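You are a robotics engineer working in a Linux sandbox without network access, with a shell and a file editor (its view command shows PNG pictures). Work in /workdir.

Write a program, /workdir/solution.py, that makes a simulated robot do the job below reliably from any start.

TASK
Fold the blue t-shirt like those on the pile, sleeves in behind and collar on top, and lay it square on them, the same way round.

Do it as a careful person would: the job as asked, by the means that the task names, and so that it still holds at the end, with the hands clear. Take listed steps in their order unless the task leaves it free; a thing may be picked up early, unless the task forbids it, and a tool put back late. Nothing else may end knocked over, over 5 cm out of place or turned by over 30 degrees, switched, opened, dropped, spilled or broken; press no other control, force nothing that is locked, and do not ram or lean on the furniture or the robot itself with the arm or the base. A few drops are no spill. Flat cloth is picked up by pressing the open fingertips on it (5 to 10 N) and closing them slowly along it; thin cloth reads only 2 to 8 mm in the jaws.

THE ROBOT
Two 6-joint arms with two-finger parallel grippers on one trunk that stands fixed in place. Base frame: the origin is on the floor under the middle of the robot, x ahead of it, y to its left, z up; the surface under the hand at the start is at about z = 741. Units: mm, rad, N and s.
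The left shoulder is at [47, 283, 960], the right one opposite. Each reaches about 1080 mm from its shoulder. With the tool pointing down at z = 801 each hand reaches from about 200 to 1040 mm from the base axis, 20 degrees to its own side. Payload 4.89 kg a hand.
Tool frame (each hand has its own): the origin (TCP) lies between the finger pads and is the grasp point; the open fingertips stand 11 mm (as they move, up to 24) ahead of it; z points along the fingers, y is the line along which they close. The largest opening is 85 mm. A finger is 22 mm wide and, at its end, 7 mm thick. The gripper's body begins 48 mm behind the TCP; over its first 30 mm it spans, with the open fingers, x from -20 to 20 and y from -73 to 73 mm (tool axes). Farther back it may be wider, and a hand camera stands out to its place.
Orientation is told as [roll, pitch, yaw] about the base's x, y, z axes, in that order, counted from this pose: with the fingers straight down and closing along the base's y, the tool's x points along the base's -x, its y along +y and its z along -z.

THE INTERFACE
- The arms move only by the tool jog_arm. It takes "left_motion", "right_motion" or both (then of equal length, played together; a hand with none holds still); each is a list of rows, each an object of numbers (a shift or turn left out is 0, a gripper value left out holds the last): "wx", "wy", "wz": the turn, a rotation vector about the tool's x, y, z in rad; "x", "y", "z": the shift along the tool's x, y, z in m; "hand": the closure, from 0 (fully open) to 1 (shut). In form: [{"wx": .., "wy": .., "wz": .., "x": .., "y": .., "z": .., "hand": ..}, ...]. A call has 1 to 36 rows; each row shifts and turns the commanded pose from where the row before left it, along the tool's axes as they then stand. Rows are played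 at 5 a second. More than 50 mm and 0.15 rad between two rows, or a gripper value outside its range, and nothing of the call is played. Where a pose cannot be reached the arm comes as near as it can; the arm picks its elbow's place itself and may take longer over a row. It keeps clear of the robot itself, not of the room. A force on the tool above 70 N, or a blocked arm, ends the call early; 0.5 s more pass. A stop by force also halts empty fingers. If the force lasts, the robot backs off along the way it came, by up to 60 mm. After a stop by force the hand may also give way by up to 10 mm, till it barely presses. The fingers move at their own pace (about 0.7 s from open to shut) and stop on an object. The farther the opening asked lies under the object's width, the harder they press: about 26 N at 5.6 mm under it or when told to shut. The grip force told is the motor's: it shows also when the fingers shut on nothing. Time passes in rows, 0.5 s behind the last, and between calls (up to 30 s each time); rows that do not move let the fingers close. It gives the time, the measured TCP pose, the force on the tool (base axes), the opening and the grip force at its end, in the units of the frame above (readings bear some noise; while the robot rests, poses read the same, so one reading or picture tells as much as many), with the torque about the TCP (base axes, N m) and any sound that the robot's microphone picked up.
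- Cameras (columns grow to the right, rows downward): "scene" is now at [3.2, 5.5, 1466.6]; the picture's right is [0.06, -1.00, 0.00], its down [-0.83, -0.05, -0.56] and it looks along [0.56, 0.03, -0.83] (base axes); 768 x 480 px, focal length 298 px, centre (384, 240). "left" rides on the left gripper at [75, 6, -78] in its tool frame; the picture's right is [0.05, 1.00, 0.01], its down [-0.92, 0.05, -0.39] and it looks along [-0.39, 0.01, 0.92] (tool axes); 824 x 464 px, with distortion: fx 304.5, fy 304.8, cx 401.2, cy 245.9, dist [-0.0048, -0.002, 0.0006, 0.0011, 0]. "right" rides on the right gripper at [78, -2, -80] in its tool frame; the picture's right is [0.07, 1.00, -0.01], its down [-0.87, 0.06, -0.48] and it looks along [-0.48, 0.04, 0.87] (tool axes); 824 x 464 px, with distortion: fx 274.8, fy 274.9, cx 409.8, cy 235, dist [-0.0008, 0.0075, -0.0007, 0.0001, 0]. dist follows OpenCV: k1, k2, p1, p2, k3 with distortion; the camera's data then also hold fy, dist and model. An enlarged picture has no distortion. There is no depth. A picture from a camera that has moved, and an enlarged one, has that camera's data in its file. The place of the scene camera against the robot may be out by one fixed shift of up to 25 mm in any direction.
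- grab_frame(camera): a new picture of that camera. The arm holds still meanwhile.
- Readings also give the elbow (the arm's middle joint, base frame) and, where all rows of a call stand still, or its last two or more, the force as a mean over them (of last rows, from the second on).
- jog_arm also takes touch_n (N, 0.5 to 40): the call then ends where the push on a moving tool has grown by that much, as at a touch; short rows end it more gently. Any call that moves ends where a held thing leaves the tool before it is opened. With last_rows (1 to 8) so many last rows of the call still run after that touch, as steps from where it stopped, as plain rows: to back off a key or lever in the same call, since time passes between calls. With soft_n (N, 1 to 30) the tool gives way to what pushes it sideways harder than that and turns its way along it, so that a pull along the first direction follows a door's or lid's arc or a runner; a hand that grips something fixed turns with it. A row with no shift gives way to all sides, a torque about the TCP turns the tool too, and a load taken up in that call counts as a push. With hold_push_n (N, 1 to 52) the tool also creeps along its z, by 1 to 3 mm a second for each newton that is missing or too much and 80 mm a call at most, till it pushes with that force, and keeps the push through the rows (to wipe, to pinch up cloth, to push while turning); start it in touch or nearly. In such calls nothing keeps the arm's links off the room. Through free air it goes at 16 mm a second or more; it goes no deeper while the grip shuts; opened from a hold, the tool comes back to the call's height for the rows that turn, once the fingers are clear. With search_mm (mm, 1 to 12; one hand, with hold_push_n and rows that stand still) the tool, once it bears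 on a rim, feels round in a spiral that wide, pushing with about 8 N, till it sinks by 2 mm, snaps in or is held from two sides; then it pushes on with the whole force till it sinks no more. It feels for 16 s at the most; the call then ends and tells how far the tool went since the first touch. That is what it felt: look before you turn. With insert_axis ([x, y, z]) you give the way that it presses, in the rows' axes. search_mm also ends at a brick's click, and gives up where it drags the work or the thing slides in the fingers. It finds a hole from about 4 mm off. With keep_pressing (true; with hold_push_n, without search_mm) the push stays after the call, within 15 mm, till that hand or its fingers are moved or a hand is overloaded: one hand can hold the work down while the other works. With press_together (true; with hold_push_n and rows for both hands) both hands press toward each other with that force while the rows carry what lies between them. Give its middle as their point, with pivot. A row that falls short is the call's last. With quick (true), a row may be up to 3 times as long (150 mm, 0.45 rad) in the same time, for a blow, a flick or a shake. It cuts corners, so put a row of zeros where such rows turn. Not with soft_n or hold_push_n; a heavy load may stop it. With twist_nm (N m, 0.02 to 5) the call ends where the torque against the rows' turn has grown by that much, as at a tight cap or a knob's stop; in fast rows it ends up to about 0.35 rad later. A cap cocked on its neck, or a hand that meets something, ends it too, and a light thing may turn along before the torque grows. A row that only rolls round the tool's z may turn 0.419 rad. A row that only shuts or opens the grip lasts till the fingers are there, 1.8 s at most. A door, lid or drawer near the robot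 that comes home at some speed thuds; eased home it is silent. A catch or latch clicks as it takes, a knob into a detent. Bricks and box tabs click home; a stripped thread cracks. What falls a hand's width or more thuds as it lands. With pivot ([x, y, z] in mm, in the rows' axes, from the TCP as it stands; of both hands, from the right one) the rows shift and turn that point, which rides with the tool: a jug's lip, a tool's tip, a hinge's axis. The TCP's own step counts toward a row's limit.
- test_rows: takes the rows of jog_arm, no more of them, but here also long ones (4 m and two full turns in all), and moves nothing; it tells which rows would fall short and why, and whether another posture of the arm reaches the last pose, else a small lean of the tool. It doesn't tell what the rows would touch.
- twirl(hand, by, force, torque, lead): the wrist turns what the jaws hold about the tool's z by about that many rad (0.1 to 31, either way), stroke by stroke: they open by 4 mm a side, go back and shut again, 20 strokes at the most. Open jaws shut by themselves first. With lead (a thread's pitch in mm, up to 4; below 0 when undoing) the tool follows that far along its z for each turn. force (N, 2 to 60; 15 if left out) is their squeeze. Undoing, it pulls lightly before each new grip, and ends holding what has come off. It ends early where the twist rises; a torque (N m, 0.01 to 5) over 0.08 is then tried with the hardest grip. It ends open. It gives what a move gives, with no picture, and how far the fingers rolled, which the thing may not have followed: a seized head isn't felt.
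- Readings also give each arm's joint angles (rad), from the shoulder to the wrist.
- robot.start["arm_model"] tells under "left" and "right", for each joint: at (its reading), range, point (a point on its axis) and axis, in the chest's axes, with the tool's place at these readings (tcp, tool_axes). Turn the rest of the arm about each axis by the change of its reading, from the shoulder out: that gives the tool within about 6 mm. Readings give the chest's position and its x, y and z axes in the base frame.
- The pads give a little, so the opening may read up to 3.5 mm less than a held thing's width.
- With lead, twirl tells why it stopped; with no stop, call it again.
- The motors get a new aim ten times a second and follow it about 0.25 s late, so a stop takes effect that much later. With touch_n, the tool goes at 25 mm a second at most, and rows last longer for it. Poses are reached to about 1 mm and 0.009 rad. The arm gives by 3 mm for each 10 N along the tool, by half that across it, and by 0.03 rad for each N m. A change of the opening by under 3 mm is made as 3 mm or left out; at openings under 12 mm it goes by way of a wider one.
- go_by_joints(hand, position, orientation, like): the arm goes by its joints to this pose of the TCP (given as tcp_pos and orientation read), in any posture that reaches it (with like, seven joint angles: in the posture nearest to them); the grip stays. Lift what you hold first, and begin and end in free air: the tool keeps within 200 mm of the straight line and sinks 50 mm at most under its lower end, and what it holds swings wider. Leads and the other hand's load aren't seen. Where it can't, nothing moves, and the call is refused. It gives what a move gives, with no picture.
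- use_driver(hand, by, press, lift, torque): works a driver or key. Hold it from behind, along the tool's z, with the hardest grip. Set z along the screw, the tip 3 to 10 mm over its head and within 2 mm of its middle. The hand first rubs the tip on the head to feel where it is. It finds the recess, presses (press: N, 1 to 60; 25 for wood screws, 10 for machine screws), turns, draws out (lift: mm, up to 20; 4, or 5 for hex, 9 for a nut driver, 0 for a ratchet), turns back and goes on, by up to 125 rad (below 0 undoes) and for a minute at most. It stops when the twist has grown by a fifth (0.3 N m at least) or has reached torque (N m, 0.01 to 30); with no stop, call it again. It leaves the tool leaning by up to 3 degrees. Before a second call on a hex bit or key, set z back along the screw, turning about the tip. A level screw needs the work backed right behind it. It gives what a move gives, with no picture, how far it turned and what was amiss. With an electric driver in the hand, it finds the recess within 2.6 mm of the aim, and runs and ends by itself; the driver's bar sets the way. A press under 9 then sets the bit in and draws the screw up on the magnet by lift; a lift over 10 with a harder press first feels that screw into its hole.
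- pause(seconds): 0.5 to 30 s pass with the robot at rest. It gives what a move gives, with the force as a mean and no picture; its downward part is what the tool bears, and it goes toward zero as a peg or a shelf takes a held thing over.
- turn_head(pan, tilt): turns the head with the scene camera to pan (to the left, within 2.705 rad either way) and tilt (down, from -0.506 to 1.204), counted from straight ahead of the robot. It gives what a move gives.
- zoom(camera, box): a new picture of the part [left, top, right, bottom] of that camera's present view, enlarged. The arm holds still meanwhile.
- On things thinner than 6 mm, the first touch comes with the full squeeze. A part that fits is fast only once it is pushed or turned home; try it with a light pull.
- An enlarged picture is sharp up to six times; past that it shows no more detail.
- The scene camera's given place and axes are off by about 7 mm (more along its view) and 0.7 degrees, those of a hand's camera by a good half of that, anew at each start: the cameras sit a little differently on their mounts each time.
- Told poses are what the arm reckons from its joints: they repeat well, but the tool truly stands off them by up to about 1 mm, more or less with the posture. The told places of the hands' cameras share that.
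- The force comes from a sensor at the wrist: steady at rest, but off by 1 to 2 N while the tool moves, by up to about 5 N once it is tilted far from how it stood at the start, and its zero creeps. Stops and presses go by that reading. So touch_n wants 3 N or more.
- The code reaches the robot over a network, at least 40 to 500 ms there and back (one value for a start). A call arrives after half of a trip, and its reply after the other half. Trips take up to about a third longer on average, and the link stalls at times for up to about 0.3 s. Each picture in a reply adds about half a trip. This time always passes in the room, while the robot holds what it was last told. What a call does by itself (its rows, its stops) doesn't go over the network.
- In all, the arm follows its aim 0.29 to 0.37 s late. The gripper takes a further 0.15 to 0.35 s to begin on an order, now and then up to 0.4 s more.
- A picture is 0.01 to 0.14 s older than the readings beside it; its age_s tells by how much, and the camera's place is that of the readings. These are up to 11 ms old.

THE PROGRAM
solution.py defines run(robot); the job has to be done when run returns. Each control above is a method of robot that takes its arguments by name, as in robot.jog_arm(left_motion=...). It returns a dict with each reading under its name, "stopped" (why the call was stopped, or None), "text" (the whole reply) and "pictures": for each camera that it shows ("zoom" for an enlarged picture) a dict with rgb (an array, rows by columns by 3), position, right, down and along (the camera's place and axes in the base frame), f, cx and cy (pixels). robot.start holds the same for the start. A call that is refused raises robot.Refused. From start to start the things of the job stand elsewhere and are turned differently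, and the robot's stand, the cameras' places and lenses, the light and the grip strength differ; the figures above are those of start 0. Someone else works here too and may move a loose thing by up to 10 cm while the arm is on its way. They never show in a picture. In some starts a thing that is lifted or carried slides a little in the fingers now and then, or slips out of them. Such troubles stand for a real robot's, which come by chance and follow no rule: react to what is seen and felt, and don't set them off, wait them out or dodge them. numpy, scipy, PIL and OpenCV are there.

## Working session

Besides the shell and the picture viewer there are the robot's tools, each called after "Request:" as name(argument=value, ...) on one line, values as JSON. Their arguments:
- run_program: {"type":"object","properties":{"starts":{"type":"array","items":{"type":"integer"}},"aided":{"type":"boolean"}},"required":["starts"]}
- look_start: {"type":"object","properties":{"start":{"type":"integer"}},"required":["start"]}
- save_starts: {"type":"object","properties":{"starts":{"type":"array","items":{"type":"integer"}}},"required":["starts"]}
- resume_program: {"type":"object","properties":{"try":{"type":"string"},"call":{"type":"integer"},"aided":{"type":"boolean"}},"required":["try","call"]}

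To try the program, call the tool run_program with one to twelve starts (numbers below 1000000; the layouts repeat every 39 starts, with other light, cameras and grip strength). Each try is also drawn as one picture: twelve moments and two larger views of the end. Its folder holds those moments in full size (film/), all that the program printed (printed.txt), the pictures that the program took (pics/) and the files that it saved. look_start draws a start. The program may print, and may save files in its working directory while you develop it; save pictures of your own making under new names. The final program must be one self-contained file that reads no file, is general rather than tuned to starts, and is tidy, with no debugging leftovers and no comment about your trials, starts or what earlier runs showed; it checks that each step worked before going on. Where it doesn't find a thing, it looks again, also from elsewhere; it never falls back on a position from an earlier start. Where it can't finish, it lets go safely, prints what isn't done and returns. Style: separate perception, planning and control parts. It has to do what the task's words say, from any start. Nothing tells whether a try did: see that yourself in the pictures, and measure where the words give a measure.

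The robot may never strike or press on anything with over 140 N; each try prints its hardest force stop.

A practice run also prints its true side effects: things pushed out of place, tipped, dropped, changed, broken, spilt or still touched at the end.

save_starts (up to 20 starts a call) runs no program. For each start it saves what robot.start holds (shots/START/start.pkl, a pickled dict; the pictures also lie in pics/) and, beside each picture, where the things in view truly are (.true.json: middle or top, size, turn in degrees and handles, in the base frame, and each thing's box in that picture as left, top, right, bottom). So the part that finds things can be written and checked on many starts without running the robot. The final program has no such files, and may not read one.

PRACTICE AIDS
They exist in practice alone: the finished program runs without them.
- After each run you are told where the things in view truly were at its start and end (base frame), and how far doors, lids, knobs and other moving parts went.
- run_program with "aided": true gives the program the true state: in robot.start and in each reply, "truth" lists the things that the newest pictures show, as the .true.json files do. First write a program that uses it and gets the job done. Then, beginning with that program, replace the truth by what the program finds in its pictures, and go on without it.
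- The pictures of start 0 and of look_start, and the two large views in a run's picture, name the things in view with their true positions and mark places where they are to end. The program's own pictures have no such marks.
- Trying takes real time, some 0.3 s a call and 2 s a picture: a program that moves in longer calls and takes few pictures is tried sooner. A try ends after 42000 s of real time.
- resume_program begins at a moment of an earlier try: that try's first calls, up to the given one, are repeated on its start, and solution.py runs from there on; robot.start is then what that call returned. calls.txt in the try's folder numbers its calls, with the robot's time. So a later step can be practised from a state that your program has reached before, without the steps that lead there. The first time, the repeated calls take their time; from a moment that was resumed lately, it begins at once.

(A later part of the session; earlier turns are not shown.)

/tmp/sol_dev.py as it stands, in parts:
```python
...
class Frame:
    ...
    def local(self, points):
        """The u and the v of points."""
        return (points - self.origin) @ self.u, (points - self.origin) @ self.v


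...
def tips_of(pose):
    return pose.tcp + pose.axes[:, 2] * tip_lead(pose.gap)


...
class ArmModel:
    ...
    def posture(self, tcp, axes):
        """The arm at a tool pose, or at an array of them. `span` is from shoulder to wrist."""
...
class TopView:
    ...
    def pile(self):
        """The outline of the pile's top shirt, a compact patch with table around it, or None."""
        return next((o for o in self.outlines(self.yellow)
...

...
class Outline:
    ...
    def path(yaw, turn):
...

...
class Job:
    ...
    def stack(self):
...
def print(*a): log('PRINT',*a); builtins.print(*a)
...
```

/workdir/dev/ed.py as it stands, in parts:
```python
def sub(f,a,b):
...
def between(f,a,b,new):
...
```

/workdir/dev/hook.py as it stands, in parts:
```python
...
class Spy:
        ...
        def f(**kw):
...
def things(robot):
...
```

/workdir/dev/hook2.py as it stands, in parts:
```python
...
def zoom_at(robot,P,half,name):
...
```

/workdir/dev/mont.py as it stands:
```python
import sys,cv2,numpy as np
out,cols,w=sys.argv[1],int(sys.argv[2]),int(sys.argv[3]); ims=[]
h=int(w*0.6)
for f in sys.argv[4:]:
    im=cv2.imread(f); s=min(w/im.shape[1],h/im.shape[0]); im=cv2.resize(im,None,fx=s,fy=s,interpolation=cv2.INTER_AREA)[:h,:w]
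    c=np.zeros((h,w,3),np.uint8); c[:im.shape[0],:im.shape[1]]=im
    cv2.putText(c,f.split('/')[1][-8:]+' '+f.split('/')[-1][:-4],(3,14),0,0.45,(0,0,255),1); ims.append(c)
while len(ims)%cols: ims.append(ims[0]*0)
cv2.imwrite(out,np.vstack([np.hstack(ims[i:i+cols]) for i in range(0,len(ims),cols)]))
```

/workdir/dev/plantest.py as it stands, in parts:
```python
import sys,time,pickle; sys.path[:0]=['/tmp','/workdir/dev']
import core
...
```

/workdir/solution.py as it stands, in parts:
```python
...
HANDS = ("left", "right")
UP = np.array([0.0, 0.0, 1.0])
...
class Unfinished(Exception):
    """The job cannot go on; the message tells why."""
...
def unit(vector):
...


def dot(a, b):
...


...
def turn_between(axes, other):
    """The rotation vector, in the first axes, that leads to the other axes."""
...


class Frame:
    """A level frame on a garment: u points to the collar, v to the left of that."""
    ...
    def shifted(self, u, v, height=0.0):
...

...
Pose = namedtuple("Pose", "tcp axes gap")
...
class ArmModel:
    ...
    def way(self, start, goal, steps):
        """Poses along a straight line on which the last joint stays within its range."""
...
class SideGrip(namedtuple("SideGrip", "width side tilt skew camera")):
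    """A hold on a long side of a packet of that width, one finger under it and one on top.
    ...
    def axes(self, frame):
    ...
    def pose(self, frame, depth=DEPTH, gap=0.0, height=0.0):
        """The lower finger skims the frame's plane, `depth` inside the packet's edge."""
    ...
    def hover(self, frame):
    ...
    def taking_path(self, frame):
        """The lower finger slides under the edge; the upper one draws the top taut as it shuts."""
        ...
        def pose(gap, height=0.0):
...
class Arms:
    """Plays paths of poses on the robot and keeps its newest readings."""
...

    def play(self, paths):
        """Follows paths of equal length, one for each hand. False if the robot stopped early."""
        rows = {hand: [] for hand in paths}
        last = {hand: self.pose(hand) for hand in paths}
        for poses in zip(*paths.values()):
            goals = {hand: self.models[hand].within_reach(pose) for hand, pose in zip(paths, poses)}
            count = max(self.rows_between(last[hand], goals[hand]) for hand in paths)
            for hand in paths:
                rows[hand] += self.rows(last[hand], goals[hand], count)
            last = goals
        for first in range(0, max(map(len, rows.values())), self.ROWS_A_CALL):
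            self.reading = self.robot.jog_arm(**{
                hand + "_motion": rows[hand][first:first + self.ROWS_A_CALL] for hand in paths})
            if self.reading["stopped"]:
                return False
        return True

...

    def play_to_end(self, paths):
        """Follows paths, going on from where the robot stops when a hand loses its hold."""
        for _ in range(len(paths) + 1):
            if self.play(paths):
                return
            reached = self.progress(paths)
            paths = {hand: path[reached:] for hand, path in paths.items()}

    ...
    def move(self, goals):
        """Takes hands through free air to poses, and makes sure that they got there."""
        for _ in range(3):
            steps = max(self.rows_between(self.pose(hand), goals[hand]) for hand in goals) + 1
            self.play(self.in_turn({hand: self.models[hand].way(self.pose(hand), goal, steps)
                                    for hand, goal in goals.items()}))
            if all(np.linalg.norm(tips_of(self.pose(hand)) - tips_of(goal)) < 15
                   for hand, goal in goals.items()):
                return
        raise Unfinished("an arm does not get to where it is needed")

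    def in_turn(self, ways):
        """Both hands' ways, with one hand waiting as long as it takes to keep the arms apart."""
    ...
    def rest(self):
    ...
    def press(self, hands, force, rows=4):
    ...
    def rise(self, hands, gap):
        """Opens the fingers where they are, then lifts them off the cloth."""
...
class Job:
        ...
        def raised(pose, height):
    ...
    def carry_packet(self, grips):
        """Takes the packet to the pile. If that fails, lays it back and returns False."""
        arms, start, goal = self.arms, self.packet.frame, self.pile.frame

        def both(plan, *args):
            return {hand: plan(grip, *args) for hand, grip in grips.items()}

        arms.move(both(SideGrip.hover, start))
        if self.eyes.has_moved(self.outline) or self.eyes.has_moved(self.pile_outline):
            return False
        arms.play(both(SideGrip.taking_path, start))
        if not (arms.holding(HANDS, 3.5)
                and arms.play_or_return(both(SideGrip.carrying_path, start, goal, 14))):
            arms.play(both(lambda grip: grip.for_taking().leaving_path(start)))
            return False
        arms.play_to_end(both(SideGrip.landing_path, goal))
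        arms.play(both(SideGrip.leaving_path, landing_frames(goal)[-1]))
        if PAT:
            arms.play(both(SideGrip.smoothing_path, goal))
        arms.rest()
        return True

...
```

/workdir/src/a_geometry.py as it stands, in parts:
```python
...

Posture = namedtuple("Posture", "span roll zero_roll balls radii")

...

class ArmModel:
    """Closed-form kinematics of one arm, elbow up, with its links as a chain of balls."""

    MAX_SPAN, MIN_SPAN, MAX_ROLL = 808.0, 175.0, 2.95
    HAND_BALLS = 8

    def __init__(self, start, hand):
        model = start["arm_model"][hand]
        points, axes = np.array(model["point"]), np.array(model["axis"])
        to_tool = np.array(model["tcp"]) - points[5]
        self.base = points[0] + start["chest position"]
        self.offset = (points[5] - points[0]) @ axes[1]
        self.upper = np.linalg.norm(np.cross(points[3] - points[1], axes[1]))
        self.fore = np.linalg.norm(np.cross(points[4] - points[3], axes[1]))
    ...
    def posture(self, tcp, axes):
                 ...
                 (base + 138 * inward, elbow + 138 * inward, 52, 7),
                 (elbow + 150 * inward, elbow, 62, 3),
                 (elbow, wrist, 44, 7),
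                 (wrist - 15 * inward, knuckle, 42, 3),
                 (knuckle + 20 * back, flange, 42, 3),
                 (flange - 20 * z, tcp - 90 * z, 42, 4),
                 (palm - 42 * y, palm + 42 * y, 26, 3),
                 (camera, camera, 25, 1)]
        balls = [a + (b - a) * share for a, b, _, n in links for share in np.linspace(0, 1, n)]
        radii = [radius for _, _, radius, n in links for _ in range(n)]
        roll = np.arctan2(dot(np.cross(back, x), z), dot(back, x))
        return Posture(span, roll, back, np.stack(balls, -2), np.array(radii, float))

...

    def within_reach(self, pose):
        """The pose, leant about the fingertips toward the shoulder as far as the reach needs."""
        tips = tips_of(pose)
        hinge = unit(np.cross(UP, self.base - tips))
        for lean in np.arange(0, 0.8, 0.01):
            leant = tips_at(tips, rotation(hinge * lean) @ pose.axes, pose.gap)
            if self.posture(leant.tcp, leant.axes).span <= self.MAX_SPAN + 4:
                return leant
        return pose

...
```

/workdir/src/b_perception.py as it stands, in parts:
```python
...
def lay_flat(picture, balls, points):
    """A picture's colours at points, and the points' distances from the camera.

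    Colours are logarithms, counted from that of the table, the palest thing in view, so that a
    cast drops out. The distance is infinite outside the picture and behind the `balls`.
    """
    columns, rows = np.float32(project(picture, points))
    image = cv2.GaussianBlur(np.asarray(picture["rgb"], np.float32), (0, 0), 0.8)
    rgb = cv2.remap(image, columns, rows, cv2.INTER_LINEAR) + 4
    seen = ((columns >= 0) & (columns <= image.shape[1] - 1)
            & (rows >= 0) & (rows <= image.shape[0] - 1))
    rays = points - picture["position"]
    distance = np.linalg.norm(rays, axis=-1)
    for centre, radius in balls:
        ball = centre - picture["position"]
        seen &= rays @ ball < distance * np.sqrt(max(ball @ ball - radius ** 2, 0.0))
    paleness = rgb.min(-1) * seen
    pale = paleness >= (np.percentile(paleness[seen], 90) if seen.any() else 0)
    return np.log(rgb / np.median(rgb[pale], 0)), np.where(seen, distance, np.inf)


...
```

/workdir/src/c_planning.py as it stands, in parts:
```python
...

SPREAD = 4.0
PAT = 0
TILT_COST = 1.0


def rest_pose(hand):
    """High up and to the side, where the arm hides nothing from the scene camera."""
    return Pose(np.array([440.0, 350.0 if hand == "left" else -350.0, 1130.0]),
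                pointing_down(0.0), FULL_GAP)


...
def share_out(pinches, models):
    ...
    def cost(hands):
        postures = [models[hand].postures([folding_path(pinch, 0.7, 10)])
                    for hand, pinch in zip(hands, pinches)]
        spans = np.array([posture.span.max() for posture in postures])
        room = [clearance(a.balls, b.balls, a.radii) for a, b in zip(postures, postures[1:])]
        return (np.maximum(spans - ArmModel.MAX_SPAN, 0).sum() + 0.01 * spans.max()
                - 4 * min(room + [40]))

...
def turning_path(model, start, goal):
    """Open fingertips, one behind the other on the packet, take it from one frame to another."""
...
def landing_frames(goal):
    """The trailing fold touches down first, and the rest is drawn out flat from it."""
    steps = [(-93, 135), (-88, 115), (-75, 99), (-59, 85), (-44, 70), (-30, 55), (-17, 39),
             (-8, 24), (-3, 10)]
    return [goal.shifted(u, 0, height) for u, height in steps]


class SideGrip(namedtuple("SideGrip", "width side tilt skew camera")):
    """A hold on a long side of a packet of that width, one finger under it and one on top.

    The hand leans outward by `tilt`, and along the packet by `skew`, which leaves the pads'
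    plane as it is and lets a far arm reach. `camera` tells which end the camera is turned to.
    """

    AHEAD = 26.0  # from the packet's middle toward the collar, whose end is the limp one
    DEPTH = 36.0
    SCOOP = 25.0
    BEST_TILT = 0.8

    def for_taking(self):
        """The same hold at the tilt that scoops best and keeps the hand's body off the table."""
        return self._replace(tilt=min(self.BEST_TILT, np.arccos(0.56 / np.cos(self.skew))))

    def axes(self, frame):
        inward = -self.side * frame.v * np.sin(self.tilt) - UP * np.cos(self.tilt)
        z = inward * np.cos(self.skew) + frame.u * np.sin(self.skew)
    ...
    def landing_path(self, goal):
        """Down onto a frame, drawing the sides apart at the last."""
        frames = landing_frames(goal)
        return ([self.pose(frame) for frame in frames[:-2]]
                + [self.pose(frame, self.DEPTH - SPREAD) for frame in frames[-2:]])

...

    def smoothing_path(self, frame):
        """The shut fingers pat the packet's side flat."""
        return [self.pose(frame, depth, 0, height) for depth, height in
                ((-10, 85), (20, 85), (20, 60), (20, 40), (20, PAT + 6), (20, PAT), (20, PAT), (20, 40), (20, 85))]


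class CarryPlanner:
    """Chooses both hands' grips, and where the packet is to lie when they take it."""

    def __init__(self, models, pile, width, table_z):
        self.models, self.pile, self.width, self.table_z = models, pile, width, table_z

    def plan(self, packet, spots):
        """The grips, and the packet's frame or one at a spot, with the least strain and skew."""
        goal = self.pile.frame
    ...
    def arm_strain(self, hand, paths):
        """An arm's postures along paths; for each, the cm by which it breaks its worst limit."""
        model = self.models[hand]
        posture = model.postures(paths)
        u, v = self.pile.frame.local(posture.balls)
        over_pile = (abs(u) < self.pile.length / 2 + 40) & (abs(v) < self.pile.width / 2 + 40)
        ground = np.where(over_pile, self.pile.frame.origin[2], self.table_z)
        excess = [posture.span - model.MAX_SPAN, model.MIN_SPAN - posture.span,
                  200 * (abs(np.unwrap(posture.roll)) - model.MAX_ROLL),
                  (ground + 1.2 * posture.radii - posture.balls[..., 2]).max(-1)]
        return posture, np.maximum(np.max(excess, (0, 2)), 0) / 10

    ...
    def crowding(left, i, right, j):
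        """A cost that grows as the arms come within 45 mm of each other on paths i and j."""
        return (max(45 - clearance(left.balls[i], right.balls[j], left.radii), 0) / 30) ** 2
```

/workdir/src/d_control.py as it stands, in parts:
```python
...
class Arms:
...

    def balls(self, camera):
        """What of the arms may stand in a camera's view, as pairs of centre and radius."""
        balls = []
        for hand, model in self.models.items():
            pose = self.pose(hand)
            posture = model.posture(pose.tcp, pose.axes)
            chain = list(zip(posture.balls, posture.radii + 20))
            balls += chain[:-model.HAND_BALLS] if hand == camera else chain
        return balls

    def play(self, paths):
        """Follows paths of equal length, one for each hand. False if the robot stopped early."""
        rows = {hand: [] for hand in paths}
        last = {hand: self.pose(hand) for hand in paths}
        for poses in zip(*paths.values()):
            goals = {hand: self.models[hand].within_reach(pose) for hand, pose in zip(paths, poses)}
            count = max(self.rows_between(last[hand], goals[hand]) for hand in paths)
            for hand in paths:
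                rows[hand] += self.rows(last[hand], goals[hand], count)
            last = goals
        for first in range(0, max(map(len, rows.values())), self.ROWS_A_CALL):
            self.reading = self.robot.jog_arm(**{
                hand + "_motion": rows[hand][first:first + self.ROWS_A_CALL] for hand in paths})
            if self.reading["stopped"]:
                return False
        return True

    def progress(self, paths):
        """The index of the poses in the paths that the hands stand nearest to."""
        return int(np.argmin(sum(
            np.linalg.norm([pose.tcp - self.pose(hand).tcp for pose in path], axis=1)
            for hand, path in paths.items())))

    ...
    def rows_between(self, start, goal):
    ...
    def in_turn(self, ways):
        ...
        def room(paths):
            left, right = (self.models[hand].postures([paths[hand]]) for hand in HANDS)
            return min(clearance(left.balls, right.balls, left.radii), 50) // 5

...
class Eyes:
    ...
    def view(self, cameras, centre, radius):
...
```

```bash
cd /workdir && grep "play2<carry_packet\|play_to_end\|play_or_ret" runs/017_start17/log.txt runs/017_start56/log.txt | cut -c1-200; cat src/[a-e]_*.py > solution.py && cat >> solution.py <<'EOF'
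def run(robot):
    robot.start.setdefault('chest position',[0,0,960])
    arms=Arms(robot); P={h:arms.pose(h) for h in HANDS}
    d=P['left'].axes[:,1]*[1,1,0]; d=unit(d)*np.sign(d@(P['left'].tcp-P['right'].tcp))
    def at(h,z,s): return Pose(P[h].tcp+UP*z+d*s*(1 if h=='left' else -1),P[h].axes,0)
    arms.play({h:[at(h,z,0) for z in (15,30,50,75,100,120)] for h in HANDS})
    for s in range(0,25,3):
        arms.play({h:[at(h,120,s)]*4 for h in HANDS}); r=robot.pause(seconds=.5)
        print(s,[round(float(np.dot(r[h+'_contact_force'],d)),1) for h in HANDS],[r[h+'_finger_gap'] for h in HANDS],arms.reading['stopped'])
        if s%12==0: robot.grab_frame(camera='scene'); robot.grab_frame(camera='left')
EOF
```

```text
runs/017_start17/log.txt:J32 play<play<play2<play_or_return t=51.4 rt=183 | l [731, -62, 784] F[0, 0, 0] gap 2.9 | r [416, -49, 785] F[1, 0, 1] gap 3.2 None
runs/017_start17/log.txt:J44 play<play<play2<play_or_return t=70.7 rt=312 | l [434, -126, 785] F[1, 1, 0] gap 2.9 | r [718, 6, 791] F[0, 0, 1] gap 2.9 None
runs/017_start17/log.txt:J56 play<play<play2<play_or_return t=91.6 rt=496 | l [420, -22, 800] F[0, 0, 2] gap 3.2 | r [446, -157, 798] F[1, 0, 1] gap 3.6 None
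runs/017_start17/log.txt:J80 play<play<play2<carry_packet t=135.7 rt=766 | l [494, -142, 777] F[4, -1, 9] gap 8.5 | r [620, -155, 774] F[-3, -1, 9] gap 4.9 None
runs/017_start17/log.txt:J82 play<play<play2<play_or_return t=141.2 rt=913 | l [450, -437, 938] F[3, 1, 0] gap 7.6 | r [566, -393, 940] F[0, -1, -2] gap 4.3 None
runs/017_start17/log.txt:J84 play<play<play2<play_to_end t=144.1 rt=987 | l [480, -522, 820] F[8, 2, 1] gap 7.6 | r [603, -476, 816] F[-5, -3, 0] gap 4.3 None
runs/017_start17/log.txt:J86 play<play<play2<carry_packet t=147.2 rt=1036 | l [456, -535, 891] F[0, 0, -1] gap 63.2 | r [624, -471, 898] F[2, -1, -1] gap 70.7 None
runs/017_start17/log.txt:J88 play<play<play2<carry_packet t=150.1 rt=1055 | l [468, -529, 894] F[1, 0, -2] gap 0.0 | r [616, -474, 893] F[2, 0, -2] gap 0.0 None
runs/017_start56/log.txt:J34 play<play<play2<play_or_return t=51.6 rt=175 | l [736, -70, 784] F[0, 0, 1] gap 2.0 | r [422, -56, 786] F[0, 0, 1] gap 2.0 None
runs/017_start56/log.txt:J46 play<play<play2<play_or_return t=71.9 rt=322 | l [432, -128, 785] F[1, 0, 1] gap 2.0 | r [718, 0, 790] F[0, 0, 1] gap 1.6 None
runs/017_start56/log.txt:J58 play<play<play2<play_or_return t=94.6 rt=528 | l [419, -27, 800] F[1, 0, 1] gap 3.2 | r [443, -160, 800] F[0, 0, 0] gap 3.2 None
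runs/017_start56/log.txt:J82 play<play<play2<carry_packet t=139.8 rt=804 | l [480, -81, 775] F[3, -4, 8] gap 6.4 | r [609, -97, 774] F[-3, -2, 12] gap 8.4 None
runs/017_start56/log.txt:J84 play<play<play2<play_or_return t=145.5 rt=957 | l [446, -438, 938] F[1, -2, 2] gap 6.0 | r [566, -395, 937] F[-2, -4, 2] gap 8.0 None
runs/017_start56/log.txt:J86 play<play<play2<play_to_end t=148.7 rt=1041 | l [477, -523, 819] F[7, 1, 3] gap 6.4 | r [604, -474, 817] F[-8, -6, 3] gap 8.4 None
runs/017_start56/log.txt:J88 play<play<play2<carry_packet t=152.8 rt=1087 | l [452, -537, 894] F[-2, -3, 2] gap 62.8 | r [627, -468, 897] F[2, -3, 2] gap 70.4 None
runs/017_start56/log.txt:J90 play<play<play2<carry_packet t=156.1 rt=1104 | l [464, -531, 893] F[-2, -2, 2] gap 0.0 | r [617, -472, 892] F[1, -3, 3] gap 0.0 None
```

```bash
cd /workdir && grep "PLAN\|PACKET\|FOUND" runs/017_start17/log.txt | cut -c1-200; cat > dev/r17.py <<'EOF'
def run(robot):
    robot=Spy(robot); arms=Arms(robot)
    grips={'left':SideGrip(172,-1,.65,.7,1),'right':SideGrip(172,1,.8,.4,1)}
    def err(p):
        F=Frame([p[0],p[1],747.4],p[2]); return np.concatenate([np.r_[g._replace(width=p[3]).hover(F).tcp[:2]-arms.pose(h).tcp[:2],50*turn_between(g.hover(F).axes,arms.pose(h).axes)] for h,g in grips.items()])
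    p=least_squares(err,[560,-120,-1.6,172]).x; F=Frame([p[0],p[1],747.4],p[2]); grips={h:g._replace(width=p[3]) for h,g in grips.items()}; print(p.round(2))
    def sh(tag):
        robot.grab_frame(camera='left')
        t=[t for t in things(robot) if t['name'].startswith('blue')][0]; f=lambda P:np.round((np.array(P)-F.origin)@np.array([F.u,F.v,UP]).T).astype(int).tolist()
        print(tag,'own',f(t['own_corners']),'neck',f(t['neck']),'corners',f(t['corners']),'mid',f(t['centre']),[np.round(arms.reading[h+'_contact_force']).tolist() for h in HANDS],[arms.pose(h).gap for h in HANDS])
    P={h:g.taking_path(F) for h,g in grips.items()}; n=len(P['left'])
    for a,b in ((0,5),(5,n-13),(n-13,n)):
        arms.play({h:q[a:b] for h,q in P.items()}); sh(b); zoom_at(robot,F.origin,150,'z%d'%a)
EOF
cat src/[a-e]_*.py dev/hook.py dev/hook2.py dev/r17.py > solution.py; grep -n "^def zoom_at" dev/*.py
```

```text
FOUND table 747.4 747.0 pile box(533 -484 z784 a-68.7 L212 W180) cams [[0.0, -1.0, 2.0], [5.0, -0.0, -7.0]]
PACKET box(483 -81 z747 a-166.2 L213 W172) off [3.0, -1.0] turn 2.6 overhang 8
PLAN [[171.86, -1.0, 0.65, 0.7, 1.0], [171.86, 1.0, 0.8, 0.4, 1.0]] [ 558. -130.] -92 False
PACKET box(557 -129 z747 a-94.5 L214 W172) off [-2.0, -2.0] turn -2.9 overhang 6
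PLAN [[171.9, -1.0, 0.65, 0.7, 1.0], [171.9, 1.0, 0.8, 0.4, 1.0]] [ 557. -129.] -95 True
PACKET box(529 -476 z784 a-65.0 L200 W165) off [-9.0, -0.0] turn 3.7 overhang 9
dev/hook2.py:34:def zoom_at(robot,P,half,name):
```

Request:
resume_program(try="017_start17", call=79, aided=true)

```text
start 17: the program ran to its end; ended at 140 s after 12 calls; force stops 0; side effects: kid tee is still touched; picture: runs/020_start17/film.png
truly, at the start (base frame, mm): blue t-shirt middle [633.0, -53.0, 750.0], its own corners (two of the hem, then the upper outer ends) [[439.0, -263.0, 749.0], [372.0, 63.0, 749.0], [694.0, 217.0, 750.0], [796.0, -277.0, 750.0]], the middle of its top edge [831.0, -12.0, 749.0], 100% lying open; folded t-shirt middle [533.0, -489.0, 777.0]; folded t-shirt middle [541.0, -493.0, 757.0]
truly, at the end (base frame, mm): blue t-shirt middle [559.0, -125.0, 760.0], its own corners (two of the hem, then the upper outer ends) [[568.0, -218.0, 758.0], [534.0, -215.0, 765.0], [614.0, -150.0, 766.0], [548.0, -135.0, 751.0]], the middle of its top edge [551.0, -230.0, 756.0], 22% lying open; folded t-shirt middle [533.0, -489.0, 777.0]; folded t-shirt middle [541.0, -493.0, 757.0]
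[ 556.53 -127.62   -1.65  172.93]
5 own [[89, 18, 10], [89, -23, 13], [19, 61, 16], [6, -13, 5]] neck [105, 3, 3] corners [[104, -77, 31], [98, 84, 20], [-100, 84, 21], [-95, -76, 30]] mid [-3, 1, 13] [[1.0, -1.0, -2.0], [1.0, 0.0, -0.0]] [58.0, 58.3]
8 own [[90, 19, 10], [92, -17, 15], [18, 58, 28], [6, -10, 5]] neck [105, 5, 4] corners [[101, -73, 28], [93, 87, 16], [-99, 84, 21], [-92, -76, 30]] mid [-3, 2, 14] [[-0.0, -1.0, -2.0], [2.0, 0.0, -1.0]] [58.3, 58.3]
21 own [[89, 19, 11], [89, -16, 18], [18, 59, 19], [8, -8, 4]] neck [103, 2, 9] corners [[96, -74, 24], [90, 86, 11], [-96, 84, 22], [-89, -76, 32]] mid [-3, 2, 13] [[5.0, -1.0, 6.0], [-2.0, -0.0, 10.0]] [5.9, 7.6]
```

```bash
cd /workdir && python3 dev/mont.py /tmp/z.png 3 600 runs/020_start17/z0.png runs/020_start17/z5.png runs/020_start17/z8.png; grep "TRUTH" runs/017_start17/log.txt | cut -c1-210
```

```text
TRUTH flat own [[1, -168, 2], [1, 165, 2], [347, 251, 2], [348, -253, 2]] neck [435, 0, 2] corners [[1, 165, 2], [1, -168, 2], [348, -253, 2], [347, 251, 2]] mid [233, -1, 2] top 7
TRUTH shirt own [[3, -166, 2], [10, 15, 20], [340, -66, 10], [348, -253, 2]] neck [434, -1, 2] corners [[1, 66, 14], [3, -166, 2], [348, -253, 2], [430, 81, 6]] mid [233, -37, 4] top 21
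TRUTH shirt own [[11, -22, 14], [9, 16, 16], [341, -65, 11], [339, 61, 17]] neck [433, 3, 2] corners [[3, 71, 14], [5, -91, 8], [435, -80, 4], [428, 85, 5]] mid [233, -5, 7] top 21
TRUTH packet own [[86, 17, 10], [87, -23, 13], [15, 61, 16], [3, -11, 5]] neck [101, 1, 2] corners [[101, -78, 32], [95, 82, 22], [-105, 84, 21], [-96, -79, 29]] mid [-6, 1, 14] top 42
TRUTH packet own [[88, 17, 10], [88, -23, 13], [18, 61, 16], [5, -13, 5]] neck [104, 3, 3] corners [[103, -77, 31], [97, 84, 20], [-102, 84, 21], [-96, -76, 30]] mid [-4, 1, 13] top 42
TRUTH stage own [[88, 17, 10], [88, -23, 13], [18, 61, 16], [5, -13, 5]] neck [104, 3, 3] corners [[103, -77, 31], [97, 84, 20], [-102, 84, 21], [-96, -76, 30]] mid [-4, 1, 13] top 42
TRUTH stage own [[89, 10, 11], [80, -23, 33], [18, 52, 14], [5, -13, 4]] neck [95, -13, 26] corners [[96, -69, 25], [95, 70, 22], [-95, 78, 25], [-89, -82, 29]] mid [-3, -4, 13] top 42
TRUTH stage own [[-22, 31, 82], [-6, -24, 121], [-77, 51, 143], [-85, -20, 106]] neck [-1, -7, 115] corners [[-152, -78, 92], [3, -74, 139], [-1, 73, 137], [-146, 77, 72]] mid [-85, -5, 111] top 159
TRUTH stage own [[42, 30, -5], [80, -26, 11], [14, 55, 19], [-1, -17, 0]] neck [76, -11, 3] corners [[-90, -85, 33], [92, -74, 19], [90, 72, 13], [-98, 75, 25]] mid [-9, -6, 14] top 44
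TRUTH stage own [[43, 31, -3], [79, -27, 12], [13, 59, 28], [-4, -14, 4]] neck [79, -7, 4] corners [[-94, -84, 31], [93, -73, 17], [88, 80, 8], [-103, 77, 21]] mid [-11, -3, 16] top 44
TRUTH stage own [[43, 31, -2], [79, -27, 12], [13, 60, 26], [-4, -14, 4]] neck [79, -7, 4] corners [[-94, -84, 30], [92, -74, 16], [88, 80, 6], [-103, 77, 21]] mid [-10, -3, 16] top 43
TRUTH stage own [[381, 51, 35], [440, 14, 49], [342, 64, 63], [359, -10, 41]] neck [430, 31, 41] corners [[308, -113, 67], [472, -23, 53], [401, 114, 43], [230, 29, 58]] mid [349, -3, 53] top 80
TRUTH packet own [[54, 28, -2], [86, -33, 12], [26, 58, 26], [4, -14, 4]] neck [87, -13, 4] corners [[-91, -78, 30], [96, -80, 16], [102, 74, 6], [-89, 83, 21]] mid [-1, -3, 16] top 43
TRUTH final own [[43, 31, -2], [79, -27, 12], [13, 60, 26], [-4, -14, 4]] neck [79, -7, 4] corners [[-94, -84, 30], [92, -74, 16], [88, 80, 6], [-103, 77, 21]] mid [-10, -3, 16] top 43
```

View /tmp/z.png

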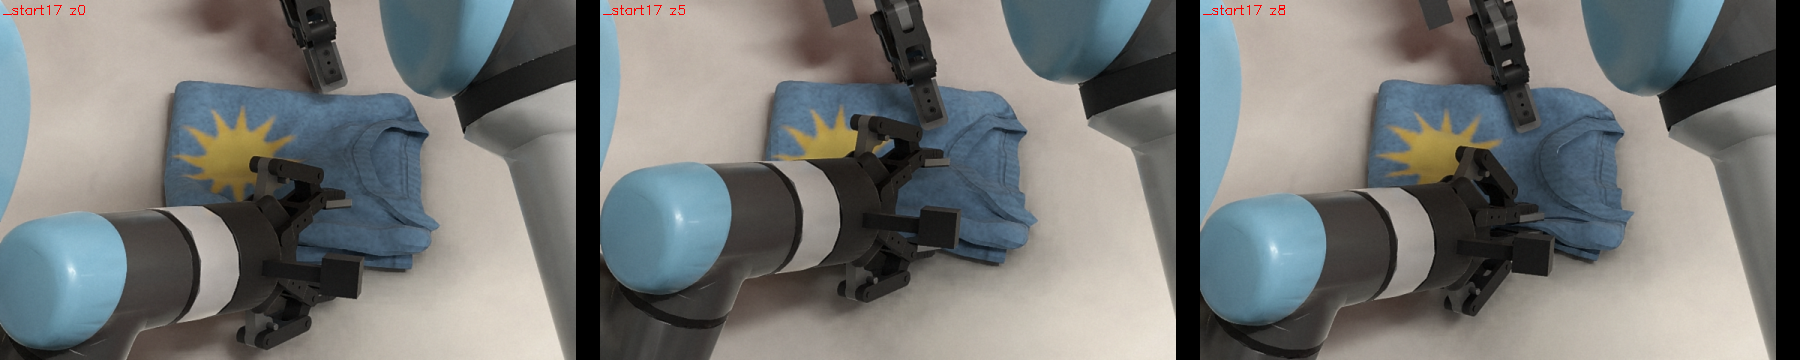

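```bash
cd /workdir && cp -r src src_017 && cat dev/ed.py && python3 - <<'EOF'
import sys; sys.path.insert(0,'/workdir/dev'); from ed import *
between(A,'Posture = namedtuple','class ArmModel','''Posture = namedtuple("Posture", "span roll zero_roll balls")


def clearance(balls, others):
    """The distance between two chains of balls; a ball is its x, y, z and radius."""
    a, b = balls[..., :, None, :], others[..., None, :, :]
    return (np.linalg.norm(a[..., :3] - b[..., :3], axis=-1) - a[..., 3] - b[..., 3]).min((-2, -1))


''')
sub(A,"    HAND_BALLS = 8\n","    UPPER_ARM_BALLS, WRIST_AND_HAND_BALLS, HAND_BALLS = 10, 15, 8\n")
sub(A,'''        balls = [a + (b - a) * share for a, b, _, n in links for share in np.linspace(0, 1, n)]
        radii = [radius for _, _, radius, n in links for _ in range(n)]
''','''        balls = [np.insert(a + (b - a) * share, 3, radius, -1)
                 for a, b, radius, count in links for share in np.linspace(0, 1, count)]
''')
sub(A,"np.stack(balls, -2), np.array(radii, float))","np.stack(balls, -2))")
sub(A,'''    def within_reach(self, pose):''','''    def own_clearance(self, posture):
        return clearance(posture.balls[..., :self.UPPER_ARM_BALLS, :],
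                         posture.balls[..., -self.WRIST_AND_HAND_BALLS:, :])

    def within_reach(self, pose):''')
sub(B,'''    for centre, radius in balls:
        ball = centre - picture["position"]
        seen &= rays @ ball < distance * np.sqrt(max(ball @ ball - radius ** 2, 0.0))''','''    for centre, radius in zip(balls[:, :3] - picture["position"], balls[:, 3]):
        seen &= rays @ centre < distance * np.sqrt(max(centre @ centre - radius ** 2, 0.0))''')
sub(C,"clearance(a.balls, b.balls, a.radii) for","clearance(a.balls, b.balls).min() for")
sub(C,"u, v = self.pile.frame.local(posture.balls)\n","u, v = self.pile.frame.local(posture.balls[..., :3])\n")
sub(C,'''                  200 * (abs(np.unwrap(posture.roll)) - model.MAX_ROLL),
                  (ground + 1.2 * posture.radii - posture.balls[..., 2]).max(-1)]''','''                  200 * (abs(np.unwrap(posture.roll)) - model.MAX_ROLL),
                  22 - model.own_clearance(posture),
                  (ground + 1.2 * posture.balls[..., 3] - posture.balls[..., 2]).max(-1)]''')
sub(C,"clearance(left.balls[i], right.balls[j], left.radii)","clearance(left.balls[i], right.balls[j]).min()")
sub(D,"min(clearance(left.balls, right.balls, left.radii), 50)","min(clearance(left.balls, right.balls).min(), 50)")
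between(D,'    def balls(self, camera):','    def progress(','''    def balls(self, camera):
        """What of the arms may stand in a camera's view."""
        chains = []
        for hand, model in self.models.items():
            pose = self.pose(hand)
            chain = model.posture(pose.tcp, pose.axes).balls + [0, 0, 0, 20]
            chains.append(chain[:-model.HAND_BALLS] if hand == camera else chain)
        return np.vstack(chains)

    def at_end_of(self, paths):
        return all(np.linalg.norm(tips_of(self.pose(hand)._replace(gap=path[-1].gap))
                                  - tips_of(path[-1])) < 15 for hand, path in paths.items())

    def send(self, paths):
        """Sends paths of equal length, one for each hand. False if the robot stopped early."""
        rows = {hand: [] for hand in paths}
        last = {hand: self.pose(hand) for hand in paths}
        for poses in zip(*paths.values()):
            goals = {hand: self.models[hand].within_reach(pose) for hand, pose in zip(paths, poses)}
            count = max(self.rows_between(last[hand], goals[hand]) for hand in paths)
            for hand in paths:
                rows[hand] += self.rows(last[hand], goals[hand], count)
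            last = goals
        for first in range(0, max(map(len, rows.values())), self.ROWS_A_CALL):
            self.reading = self.robot.jog_arm(**{
                hand + "_motion": rows[hand][first:first + self.ROWS_A_CALL] for hand in paths})
            if self.reading["stopped"]:
                return False
        return True

''')
EOF
grep -c . src/d_control.py; for f in runs/01[5-7]*/log.txt; do grep -c "play" $f; done | head -3
```

```text
def sub(f,a,b):
    f='/workdir/src/'+f; s=open(f).read(); assert s.count(a)==1,(f,a,s.count(a)); open(f,'w').write(s.replace(a,b))
def between(f,a,b,new):
    f='/workdir/src/'+f; s=open(f).read(); i=s.index(a); j=s.index(b,i) if b else len(s); open(f,'w').write(s[:i]+new+s[j:])
A,B,C,D,J='a_geometry.py','b_perception.py','c_planning.py','d_control.py','e_job.py'
187
41
41
44
```

```bash
cd /workdir && python3 - <<'EOF'
import sys; sys.path.insert(0,'/workdir/dev'); from ed import *
sub(D,'''    def play_to_end(self, paths):''','''    def play(self, paths):
        """Follows paths, passing over poses out of reach. False if the robot stopped early."""
        while self.send(paths):
            ahead = {hand: path[self.progress(paths) + 1:] for hand, path in paths.items()}
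            if self.at_end_of(paths) or not all(ahead.values()):
                return True
            paths = ahead
        return False

    def play_to_end(self, paths):''')
between(D,'''            self.play(self.in_turn(''','''        raise Unfinished("an arm does''','''            ways = {hand: self.models[hand].way(self.pose(hand), goal, steps)
                    for hand, goal in goals.items()}
            self.play(self.in_turn(ways))
            if self.at_end_of(ways):
                return
''')
between(C,'SPREAD = 4.0','def rest_pose','')
s=open('/workdir/src/'+C).read().replace('- SPREAD','- self.SPREAD').replace('TILT_COST','2'); open('/workdir/src/'+C,'w').write(s)
sub(C,'''    DEPTH = 36.0
    SCOOP = 25.0
''','''    SCOOP, DEPTH = 25.0, 36.0  # how far the lower finger lies inside the edge: open, and shut
    SPREAD = 4.0
''')
between(C,'''        return [self.pose(frame, depth, 0, height) for depth, height in''','class CarryPlanner','''        return [self.pose(frame, -10, 0, 85)] + [
            self.pose(frame, 20, 0, height) for height in (85, 60, 40, 20, 14, 14, 40, 85)]


''')
sub(C,"def smoothing_path","def patting_path")
sub(J,'''        if PAT:
            arms.play(both(SideGrip.smoothing_path, goal))''','''        arms.play(both(SideGrip.patting_path, goal))''')
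sub(C,'''    steps = [(-93, 135), (-88, 115), (-75, 99), (-59, 85), (-44, 70), (-30, 55), (-17, 39),
             (-8, 24), (-3, 10)]''','''    steps = [(-91, 135), (-86, 115), (-73, 99), (-57, 85), (-42, 70), (-27, 55), (-14, 39),
             (-5, 24), (0, 10)]''')
EOF
sed -n 1,8p src/c_planning.py
cat > dev/r17.py <<'EOF'
def run(robot):
    robot=Spy(robot); arms=Arms(robot)
    grips={'left':SideGrip(172,-1,.65,.7,1),'right':SideGrip(172,1,.8,.4,1)}
    F=Frame([556.5,-127.6,747.4],-1.65); G=Frame([533,-484,784],np.radians(-68.7))
    def sh(tag):
        robot.grab_frame(camera='scene'); f=lambda P:np.round((np.array(P)-G.origin)@np.array([G.u,G.v,UP]).T).astype(int).tolist()
        for t in things(robot):
            print(tag,t['name'],*(['own',f(t['own_corners']),'neck',f(t['neck'])] if 'neck' in t else []),'corners',f(t['corners']),'mid',f(t['centre']),t['top_z']-784)
        zoom_at(robot,G.origin,170,tag)
    both=lambda plan,*a:{h:plan(g,*a) for h,g in grips.items()}
    goal=G.shifted(-15,20); goal=Frame(goal.origin,goal.angle+.1)
    arms.play(both(SideGrip.taking_path,F)); arms.play(both(SideGrip.carrying_path,F,goal,14)); arms.play(both(SideGrip.landing_path,goal))
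    arms.play(both(SideGrip.leaving_path, landing_frames(goal)[-1])); arms.play(both(SideGrip.patting_path, goal)); arms.rest(); sh('z0')
    hand='right'; path=turning_path(arms.models[hand],goal,G); raised=lambda p,h:p._replace(tcp=p.tcp+UP*h)
    arms.move({hand:raised(path[0],75)}); arms.play({hand: [raised(path[0], h) for h in (50, 30, 18)]}); arms.press([hand],4)
    pressed = arms.pose(hand).tcp[2] - path[0].tcp[2]; print(pressed,arms.reading['right_contact_force'])
    arms.play({hand:[raised(p,pressed) for p in path[1:]]}); print(arms.reading['right_contact_force']); arms.rise([hand],0); arms.rest(); sh('z1')
EOF
cat src/[a-e]_*.py dev/hook.py dev/hook2.py dev/r17.py > solution.py
```

```text
# ------------------------------------------------------------------------------------ planning

def rest_pose(hand):
    """High up and to the side, where the arm hides nothing from the scene camera."""
    return Pose(np.array([440.0, 350.0 if hand == "left" else -350.0, 1130.0]),
                pointing_down(0.0), FULL_GAP)
```

Request:
resume_program(try="017_start17", call=79, aided=true)

```text
start 17: the program ran to its end; ended at 167 s after 18 calls; force stops 0; side effects: none; picture: runs/021_start17/film.png
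truly, at the start (base frame, mm): blue t-shirt middle [633.0, -53.0, 750.0], its own corners (two of the hem, then the upper outer ends) [[439.0, -263.0, 749.0], [372.0, 63.0, 749.0], [694.0, 217.0, 750.0], [796.0, -277.0, 750.0]], the middle of its top edge [831.0, -12.0, 749.0], 100% lying open; folded t-shirt middle [533.0, -489.0, 777.0]; folded t-shirt middle [541.0, -493.0, 757.0]
truly, at the end (base frame, mm): blue t-shirt middle [544.0, -457.0, 799.0], its own corners (two of the hem, then the upper outer ends) [[602.0, -533.0, 794.0], [547.0, -544.0, 795.0], [612.0, -451.0, 807.0], [539.0, -462.0, 790.0]], the middle of its top edge [591.0, -557.0, 789.0], 24% lying open; folded t-shirt middle [533.0, -490.0, 776.0]; folded t-shirt middle [541.0, -493.0, 757.0]
z0 blue t-shirt own [[69, 49, 10], [58, -5, 14], [-6, 90, 20], [-21, 16, 6]] neck [84, 36, 5] corners [[-102, -63, 32], [86, -47, 22], [68, 115, 3], [-120, 97, 7]] mid [-23, 24, 16] 44.0
z0 folded t-shirt corners [[-110, -72, -7], [93, -96, -1], [96, 90, 0], [-111, 66, -11]] mid [6, -2, -8] 4.0
z0 folded t-shirt corners [[-106, -61, -25], [94, -94, -20], [105, 92, -19], [-99, 78, -25]] mid [11, 4, -27] -17.0
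15.200000000000045 [1.1, -0.4, 0.9]
[1.5, 0.3, 0.7]
z1 blue t-shirt own [[71, 46, 10], [61, -9, 11], [-2, 86, 23], [-18, 14, 6]] neck [89, 28, 5] corners [[-103, -65, 31], [84, -57, 11], [71, 112, 6], [-118, 96, 15]] mid [-21, 20, 15] 43.0
z1 folded t-shirt corners [[-110, -73, -8], [93, -96, -1], [96, 89, -17], [-110, 65, -10]] mid [6, -2, -8] 4.0
z1 folded t-shirt corners [[-107, -61, -25], [94, -94, -20], [105, 92, -19], [-99, 78, -24]] mid [11, 4, -27] -17.0
```

```bash
cd /workdir && sed -i 's/arms.press(\[hand\],4)/arms.press([hand],4,16)/' dev/r17.py && cat src/[a-e]_*.py dev/hook.py dev/hook2.py dev/r17.py > solution.py; grep -h "press<turn" runs/017*/log.txt | cut -c1-120;  grep -h "play2<turn" runs/017*/log.txt | cut -c1-120 | head -8
```

```text
J81 press<turn_packet<stack t=158.9 rt=729 | r [517, -30, 754] F[0, 0, 2] gap 85.2 None
J67 press<turn_packet<stack t=108.0 rt=570 | r [432, -85, 759] F[0, 0, 2] gap 85.1 None
J65 press<turn_packet<stack t=117.1 rt=600 | r [506, -39, 763] F[0, 0, 2] gap 85.1 None
J67 press<turn_packet<stack t=100.5 rt=576 | r [403, -12, 752] F[0, 0, 2] gap 85.1 None
J65 press<turn_packet<stack t=108.5 rt=585 | r [483, -80, 771] F[0, 0, 2] gap 85.1 None
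J66 press<turn_packet<stack t=99.9 rt=540 | l [397, 114, 758] F[1, -1, 1] gap 85.2 None
J66 press<turn_packet<stack t=94.6 rt=509 | r [509, -40, 760] F[0, 0, 2] gap 85.3 None
J70 press<turn_packet<stack t=111.4 rt=575 | r [408, -11, 752] F[0, 0, 2] gap 85.2 None
J67 press<turn_packet<stack t=112.7 rt=619 | r [491, -83, 771] F[0, 0, 2] gap 85.2 None
J66 press<turn_packet<stack t=106.0 rt=567 | l [519, 86, 760] F[0, 0, 2] gap 85.1 None
J78 press<turn_packet<stack t=130.9 rt=718 | l [563, 12, 759] F[0, 1, 2] gap 85.1 None
J66 press<turn_packet<stack t=107.9 rt=538 | r [438, -50, 764] F[0, 0, 2] gap 85.0 None
J80 play<play<play2<turn_packet t=156.9 rt=697 | r [517, -30, 756] F[0, 0, 1] gap 85.2 None
J82 play<play<play2<turn_packet t=161.0 rt=769 | r [604, -55, 754] F[-1, 1, 1] gap 85.2 None
J66 play<play<play2<turn_packet t=106.4 rt=546 | r [432, -86, 761] F[-1, 0, 1] gap 85.1 None
J68 play<play<play2<turn_packet t=113.3 rt=664 | r [654, -179, 758] F[0, 0, 1] gap 85.1 None
J64 play<play<play2<turn_packet t=115.2 rt=570 | r [506, -39, 766] F[0, -1, 1] gap 85.1 None
J66 play<play<play2<turn_packet t=119.9 rt=650 | r [565, -32, 763] F[-1, 0, 1] gap 85.1 None
J66 play<play<play2<turn_packet t=99.0 rt=552 | r [403, -11, 756] F[0, 0, 1] gap 84.7 None
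J68 play<play<play2<turn_packet t=104.5 rt=645 | r [462, -81, 752] F[-1, 1, 2] gap 85.1 None
```

Request:
resume_program(try="017_start17", call=79, aided=true)

```text
start 17: the program ran to its end; ended at 170 s after 18 calls; force stops 0; side effects: none; picture: runs/022_start17/film.png
truly, at the start (base frame, mm): blue t-shirt middle [633.0, -53.0, 750.0], its own corners (two of the hem, then the upper outer ends) [[439.0, -263.0, 749.0], [372.0, 63.0, 749.0], [694.0, 217.0, 750.0], [796.0, -277.0, 750.0]], the middle of its top edge [831.0, -12.0, 749.0], 100% lying open; folded t-shirt middle [533.0, -489.0, 777.0]; folded t-shirt middle [541.0, -493.0, 757.0]
truly, at the end (base frame, mm): blue t-shirt middle [539.0, -466.0, 798.0], its own corners (two of the hem, then the upper outer ends) [[595.0, -544.0, 792.0], [541.0, -553.0, 793.0], [606.0, -464.0, 808.0], [533.0, -471.0, 788.0]], the middle of its top edge [583.0, -568.0, 789.0], 24% lying open; folded t-shirt middle [528.0, -498.0, 776.0]; folded t-shirt middle [536.0, -500.0, 757.0]
z0 blue t-shirt own [[70, 49, 9], [58, -5, 14], [-5, 90, 21], [-21, 16, 6]] neck [84, 36, 5] corners [[-102, -63, 32], [85, -49, 22], [69, 115, 6], [-120, 97, 8]] mid [-23, 24, 16] 43.0
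z0 folded t-shirt corners [[-110, -72, -7], [93, -96, -1], [96, 90, -17], [-111, 66, -11]] mid [6, -2, -8] 4.0
z0 folded t-shirt corners [[-106, -61, -25], [94, -94, -20], [106, 92, -19], [-99, 78, -25]] mid [11, 4, -27] -17.0
11.200000000000045 [1.0, -0.4, 1.6]
[1.3, 1.2, 1.1]
z1 blue t-shirt own [[78, 36, 8], [67, -18, 9], [8, 75, 24], [-12, 5, 4]] neck [96, 16, 5] corners [[-98, -70, 31], [89, -69, 14], [83, 99, 10], [-109, 89, 16]] mid [-15, 12, 14] 43.0
z1 folded t-shirt corners [[-107, -79, -6], [98, -104, -1], [103, 82, -16], [-102, 59, -9]] mid [11, -10, -8] 4.0
z1 folded t-shirt corners [[-104, -67, -24], [99, -101, -20], [112, 85, -36], [-93, 72, -29]] mid [16, -3, -27] -16.0
```

```bash
cd /workdir && python3 - <<'EOF'
s=open('dev/r17.py').read(); s=s[:s.index("    hand='right'")]
s+='''    F=goal.shifted(-4,2,1); arms.move(both(SideGrip.hover,F)); arms.play(both(SideGrip.taking_path,F)); print([(arms.reading[h+'_contact_force'],arms.pose(h).gap) for h in HANDS]); goal=G
    arms.play(both(SideGrip.carrying_path,F,goal,14)); sh('z1'); arms.play(both(SideGrip.landing_path,goal))
    arms.play(both(SideGrip.leaving_path, landing_frames(goal)[-1])); arms.play(both(SideGrip.patting_path, goal)); arms.rest(); sh('z2')
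'''
open('dev/r17.py','w').write(s)
EOF
cat src/[a-e]_*.py dev/hook.py dev/hook2.py dev/r17.py > solution.py
```

```text
(no output)
```

Request:
resume_program(try="017_start17", call=79, aided=true)

```text
start 17: the program ran to its end; ended at 191 s after 23 calls; force stops 0; side effects: none; picture: runs/023_start17/film.png
truly, at the start (base frame, mm): blue t-shirt middle [633.0, -53.0, 750.0], its own corners (two of the hem, then the upper outer ends) [[439.0, -263.0, 749.0], [372.0, 63.0, 749.0], [694.0, 217.0, 750.0], [796.0, -277.0, 750.0]], the middle of its top edge [831.0, -12.0, 749.0], 100% lying open; folded t-shirt middle [533.0, -489.0, 777.0]; folded t-shirt middle [541.0, -493.0, 757.0]
truly, at the end (base frame, mm): blue t-shirt middle [531.0, -481.0, 798.0], its own corners (two of the hem, then the upper outer ends) [[586.0, -560.0, 793.0], [525.0, -572.0, 797.0], [600.0, -483.0, 802.0], [523.0, -485.0, 782.0]], the middle of its top edge [568.0, -580.0, 789.0], 24% lying open; folded t-shirt middle [534.0, -490.0, 775.0]; folded t-shirt middle [541.0, -493.0, 756.0]
z0 blue t-shirt own [[70, 50, 10], [62, -6, 12], [-5, 89, 21], [-20, 14, 6]] neck [85, 36, 5] corners [[-102, -63, 32], [83, -51, 16], [69, 115, 5], [-120, 97, 9]] mid [-22, 24, 15] 43.0
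z0 folded t-shirt corners [[-110, -72, -7], [93, -96, -1], [96, 90, 0], [-110, 65, -11]] mid [6, -2, -8] 4.0
z0 folded t-shirt corners [[-106, -61, -25], [94, -94, -20], [105, 92, -19], [-99, 78, -25]] mid [11, 4, -27] -17.0
[([3.4, 0.7, 0.4], 5.9), ([-0.4, -2.3, 0.6], 7.6)]
z1 blue t-shirt own [[-1, 33, 114], [-6, -34, 110], [-68, 62, 156], [-84, -7, 103]] neck [9, 6, 120] corners [[-169, -69, 115], [3, -78, 147], [10, 75, 133], [-145, 88, 89]] mid [-85, 4, 124] 169.0
z1 folded t-shirt corners [[-109, -71, -6], [91, -96, 0], [95, 90, -16], [-108, 68, -6]] mid [5, -1, -9] 4.0
z1 folded t-shirt corners [[-106, -61, -24], [93, -93, -20], [105, 92, -36], [-98, 78, -24]] mid [11, 4, -28] -17.0
z2 blue t-shirt own [[90, 22, 9], [79, -39, 13], [23, 63, 18], [-3, -10, -2]] neck [102, -2, 5] corners [[-92, -77, 31], [93, -86, 18], [95, 80, 11], [-90, 86, 21]] mid [-4, -1, 14] 43.0
z2 folded t-shirt corners [[-109, -71, -7], [93, -96, -1], [95, 90, -16], [-109, 67, -7]] mid [6, -1, -9] 4.0
z2 folded t-shirt corners [[-106, -61, -25], [94, -94, -20], [105, 92, -19], [-99, 78, -24]] mid [11, 4, -28] -17.0
```

```bash
cd /workdir && python3 dev/mont.py /tmp/z.png 3 600 runs/023_start17/z0.png runs/023_start17/z1.png runs/023_start17/z2.png
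```

```text
(no output)
```

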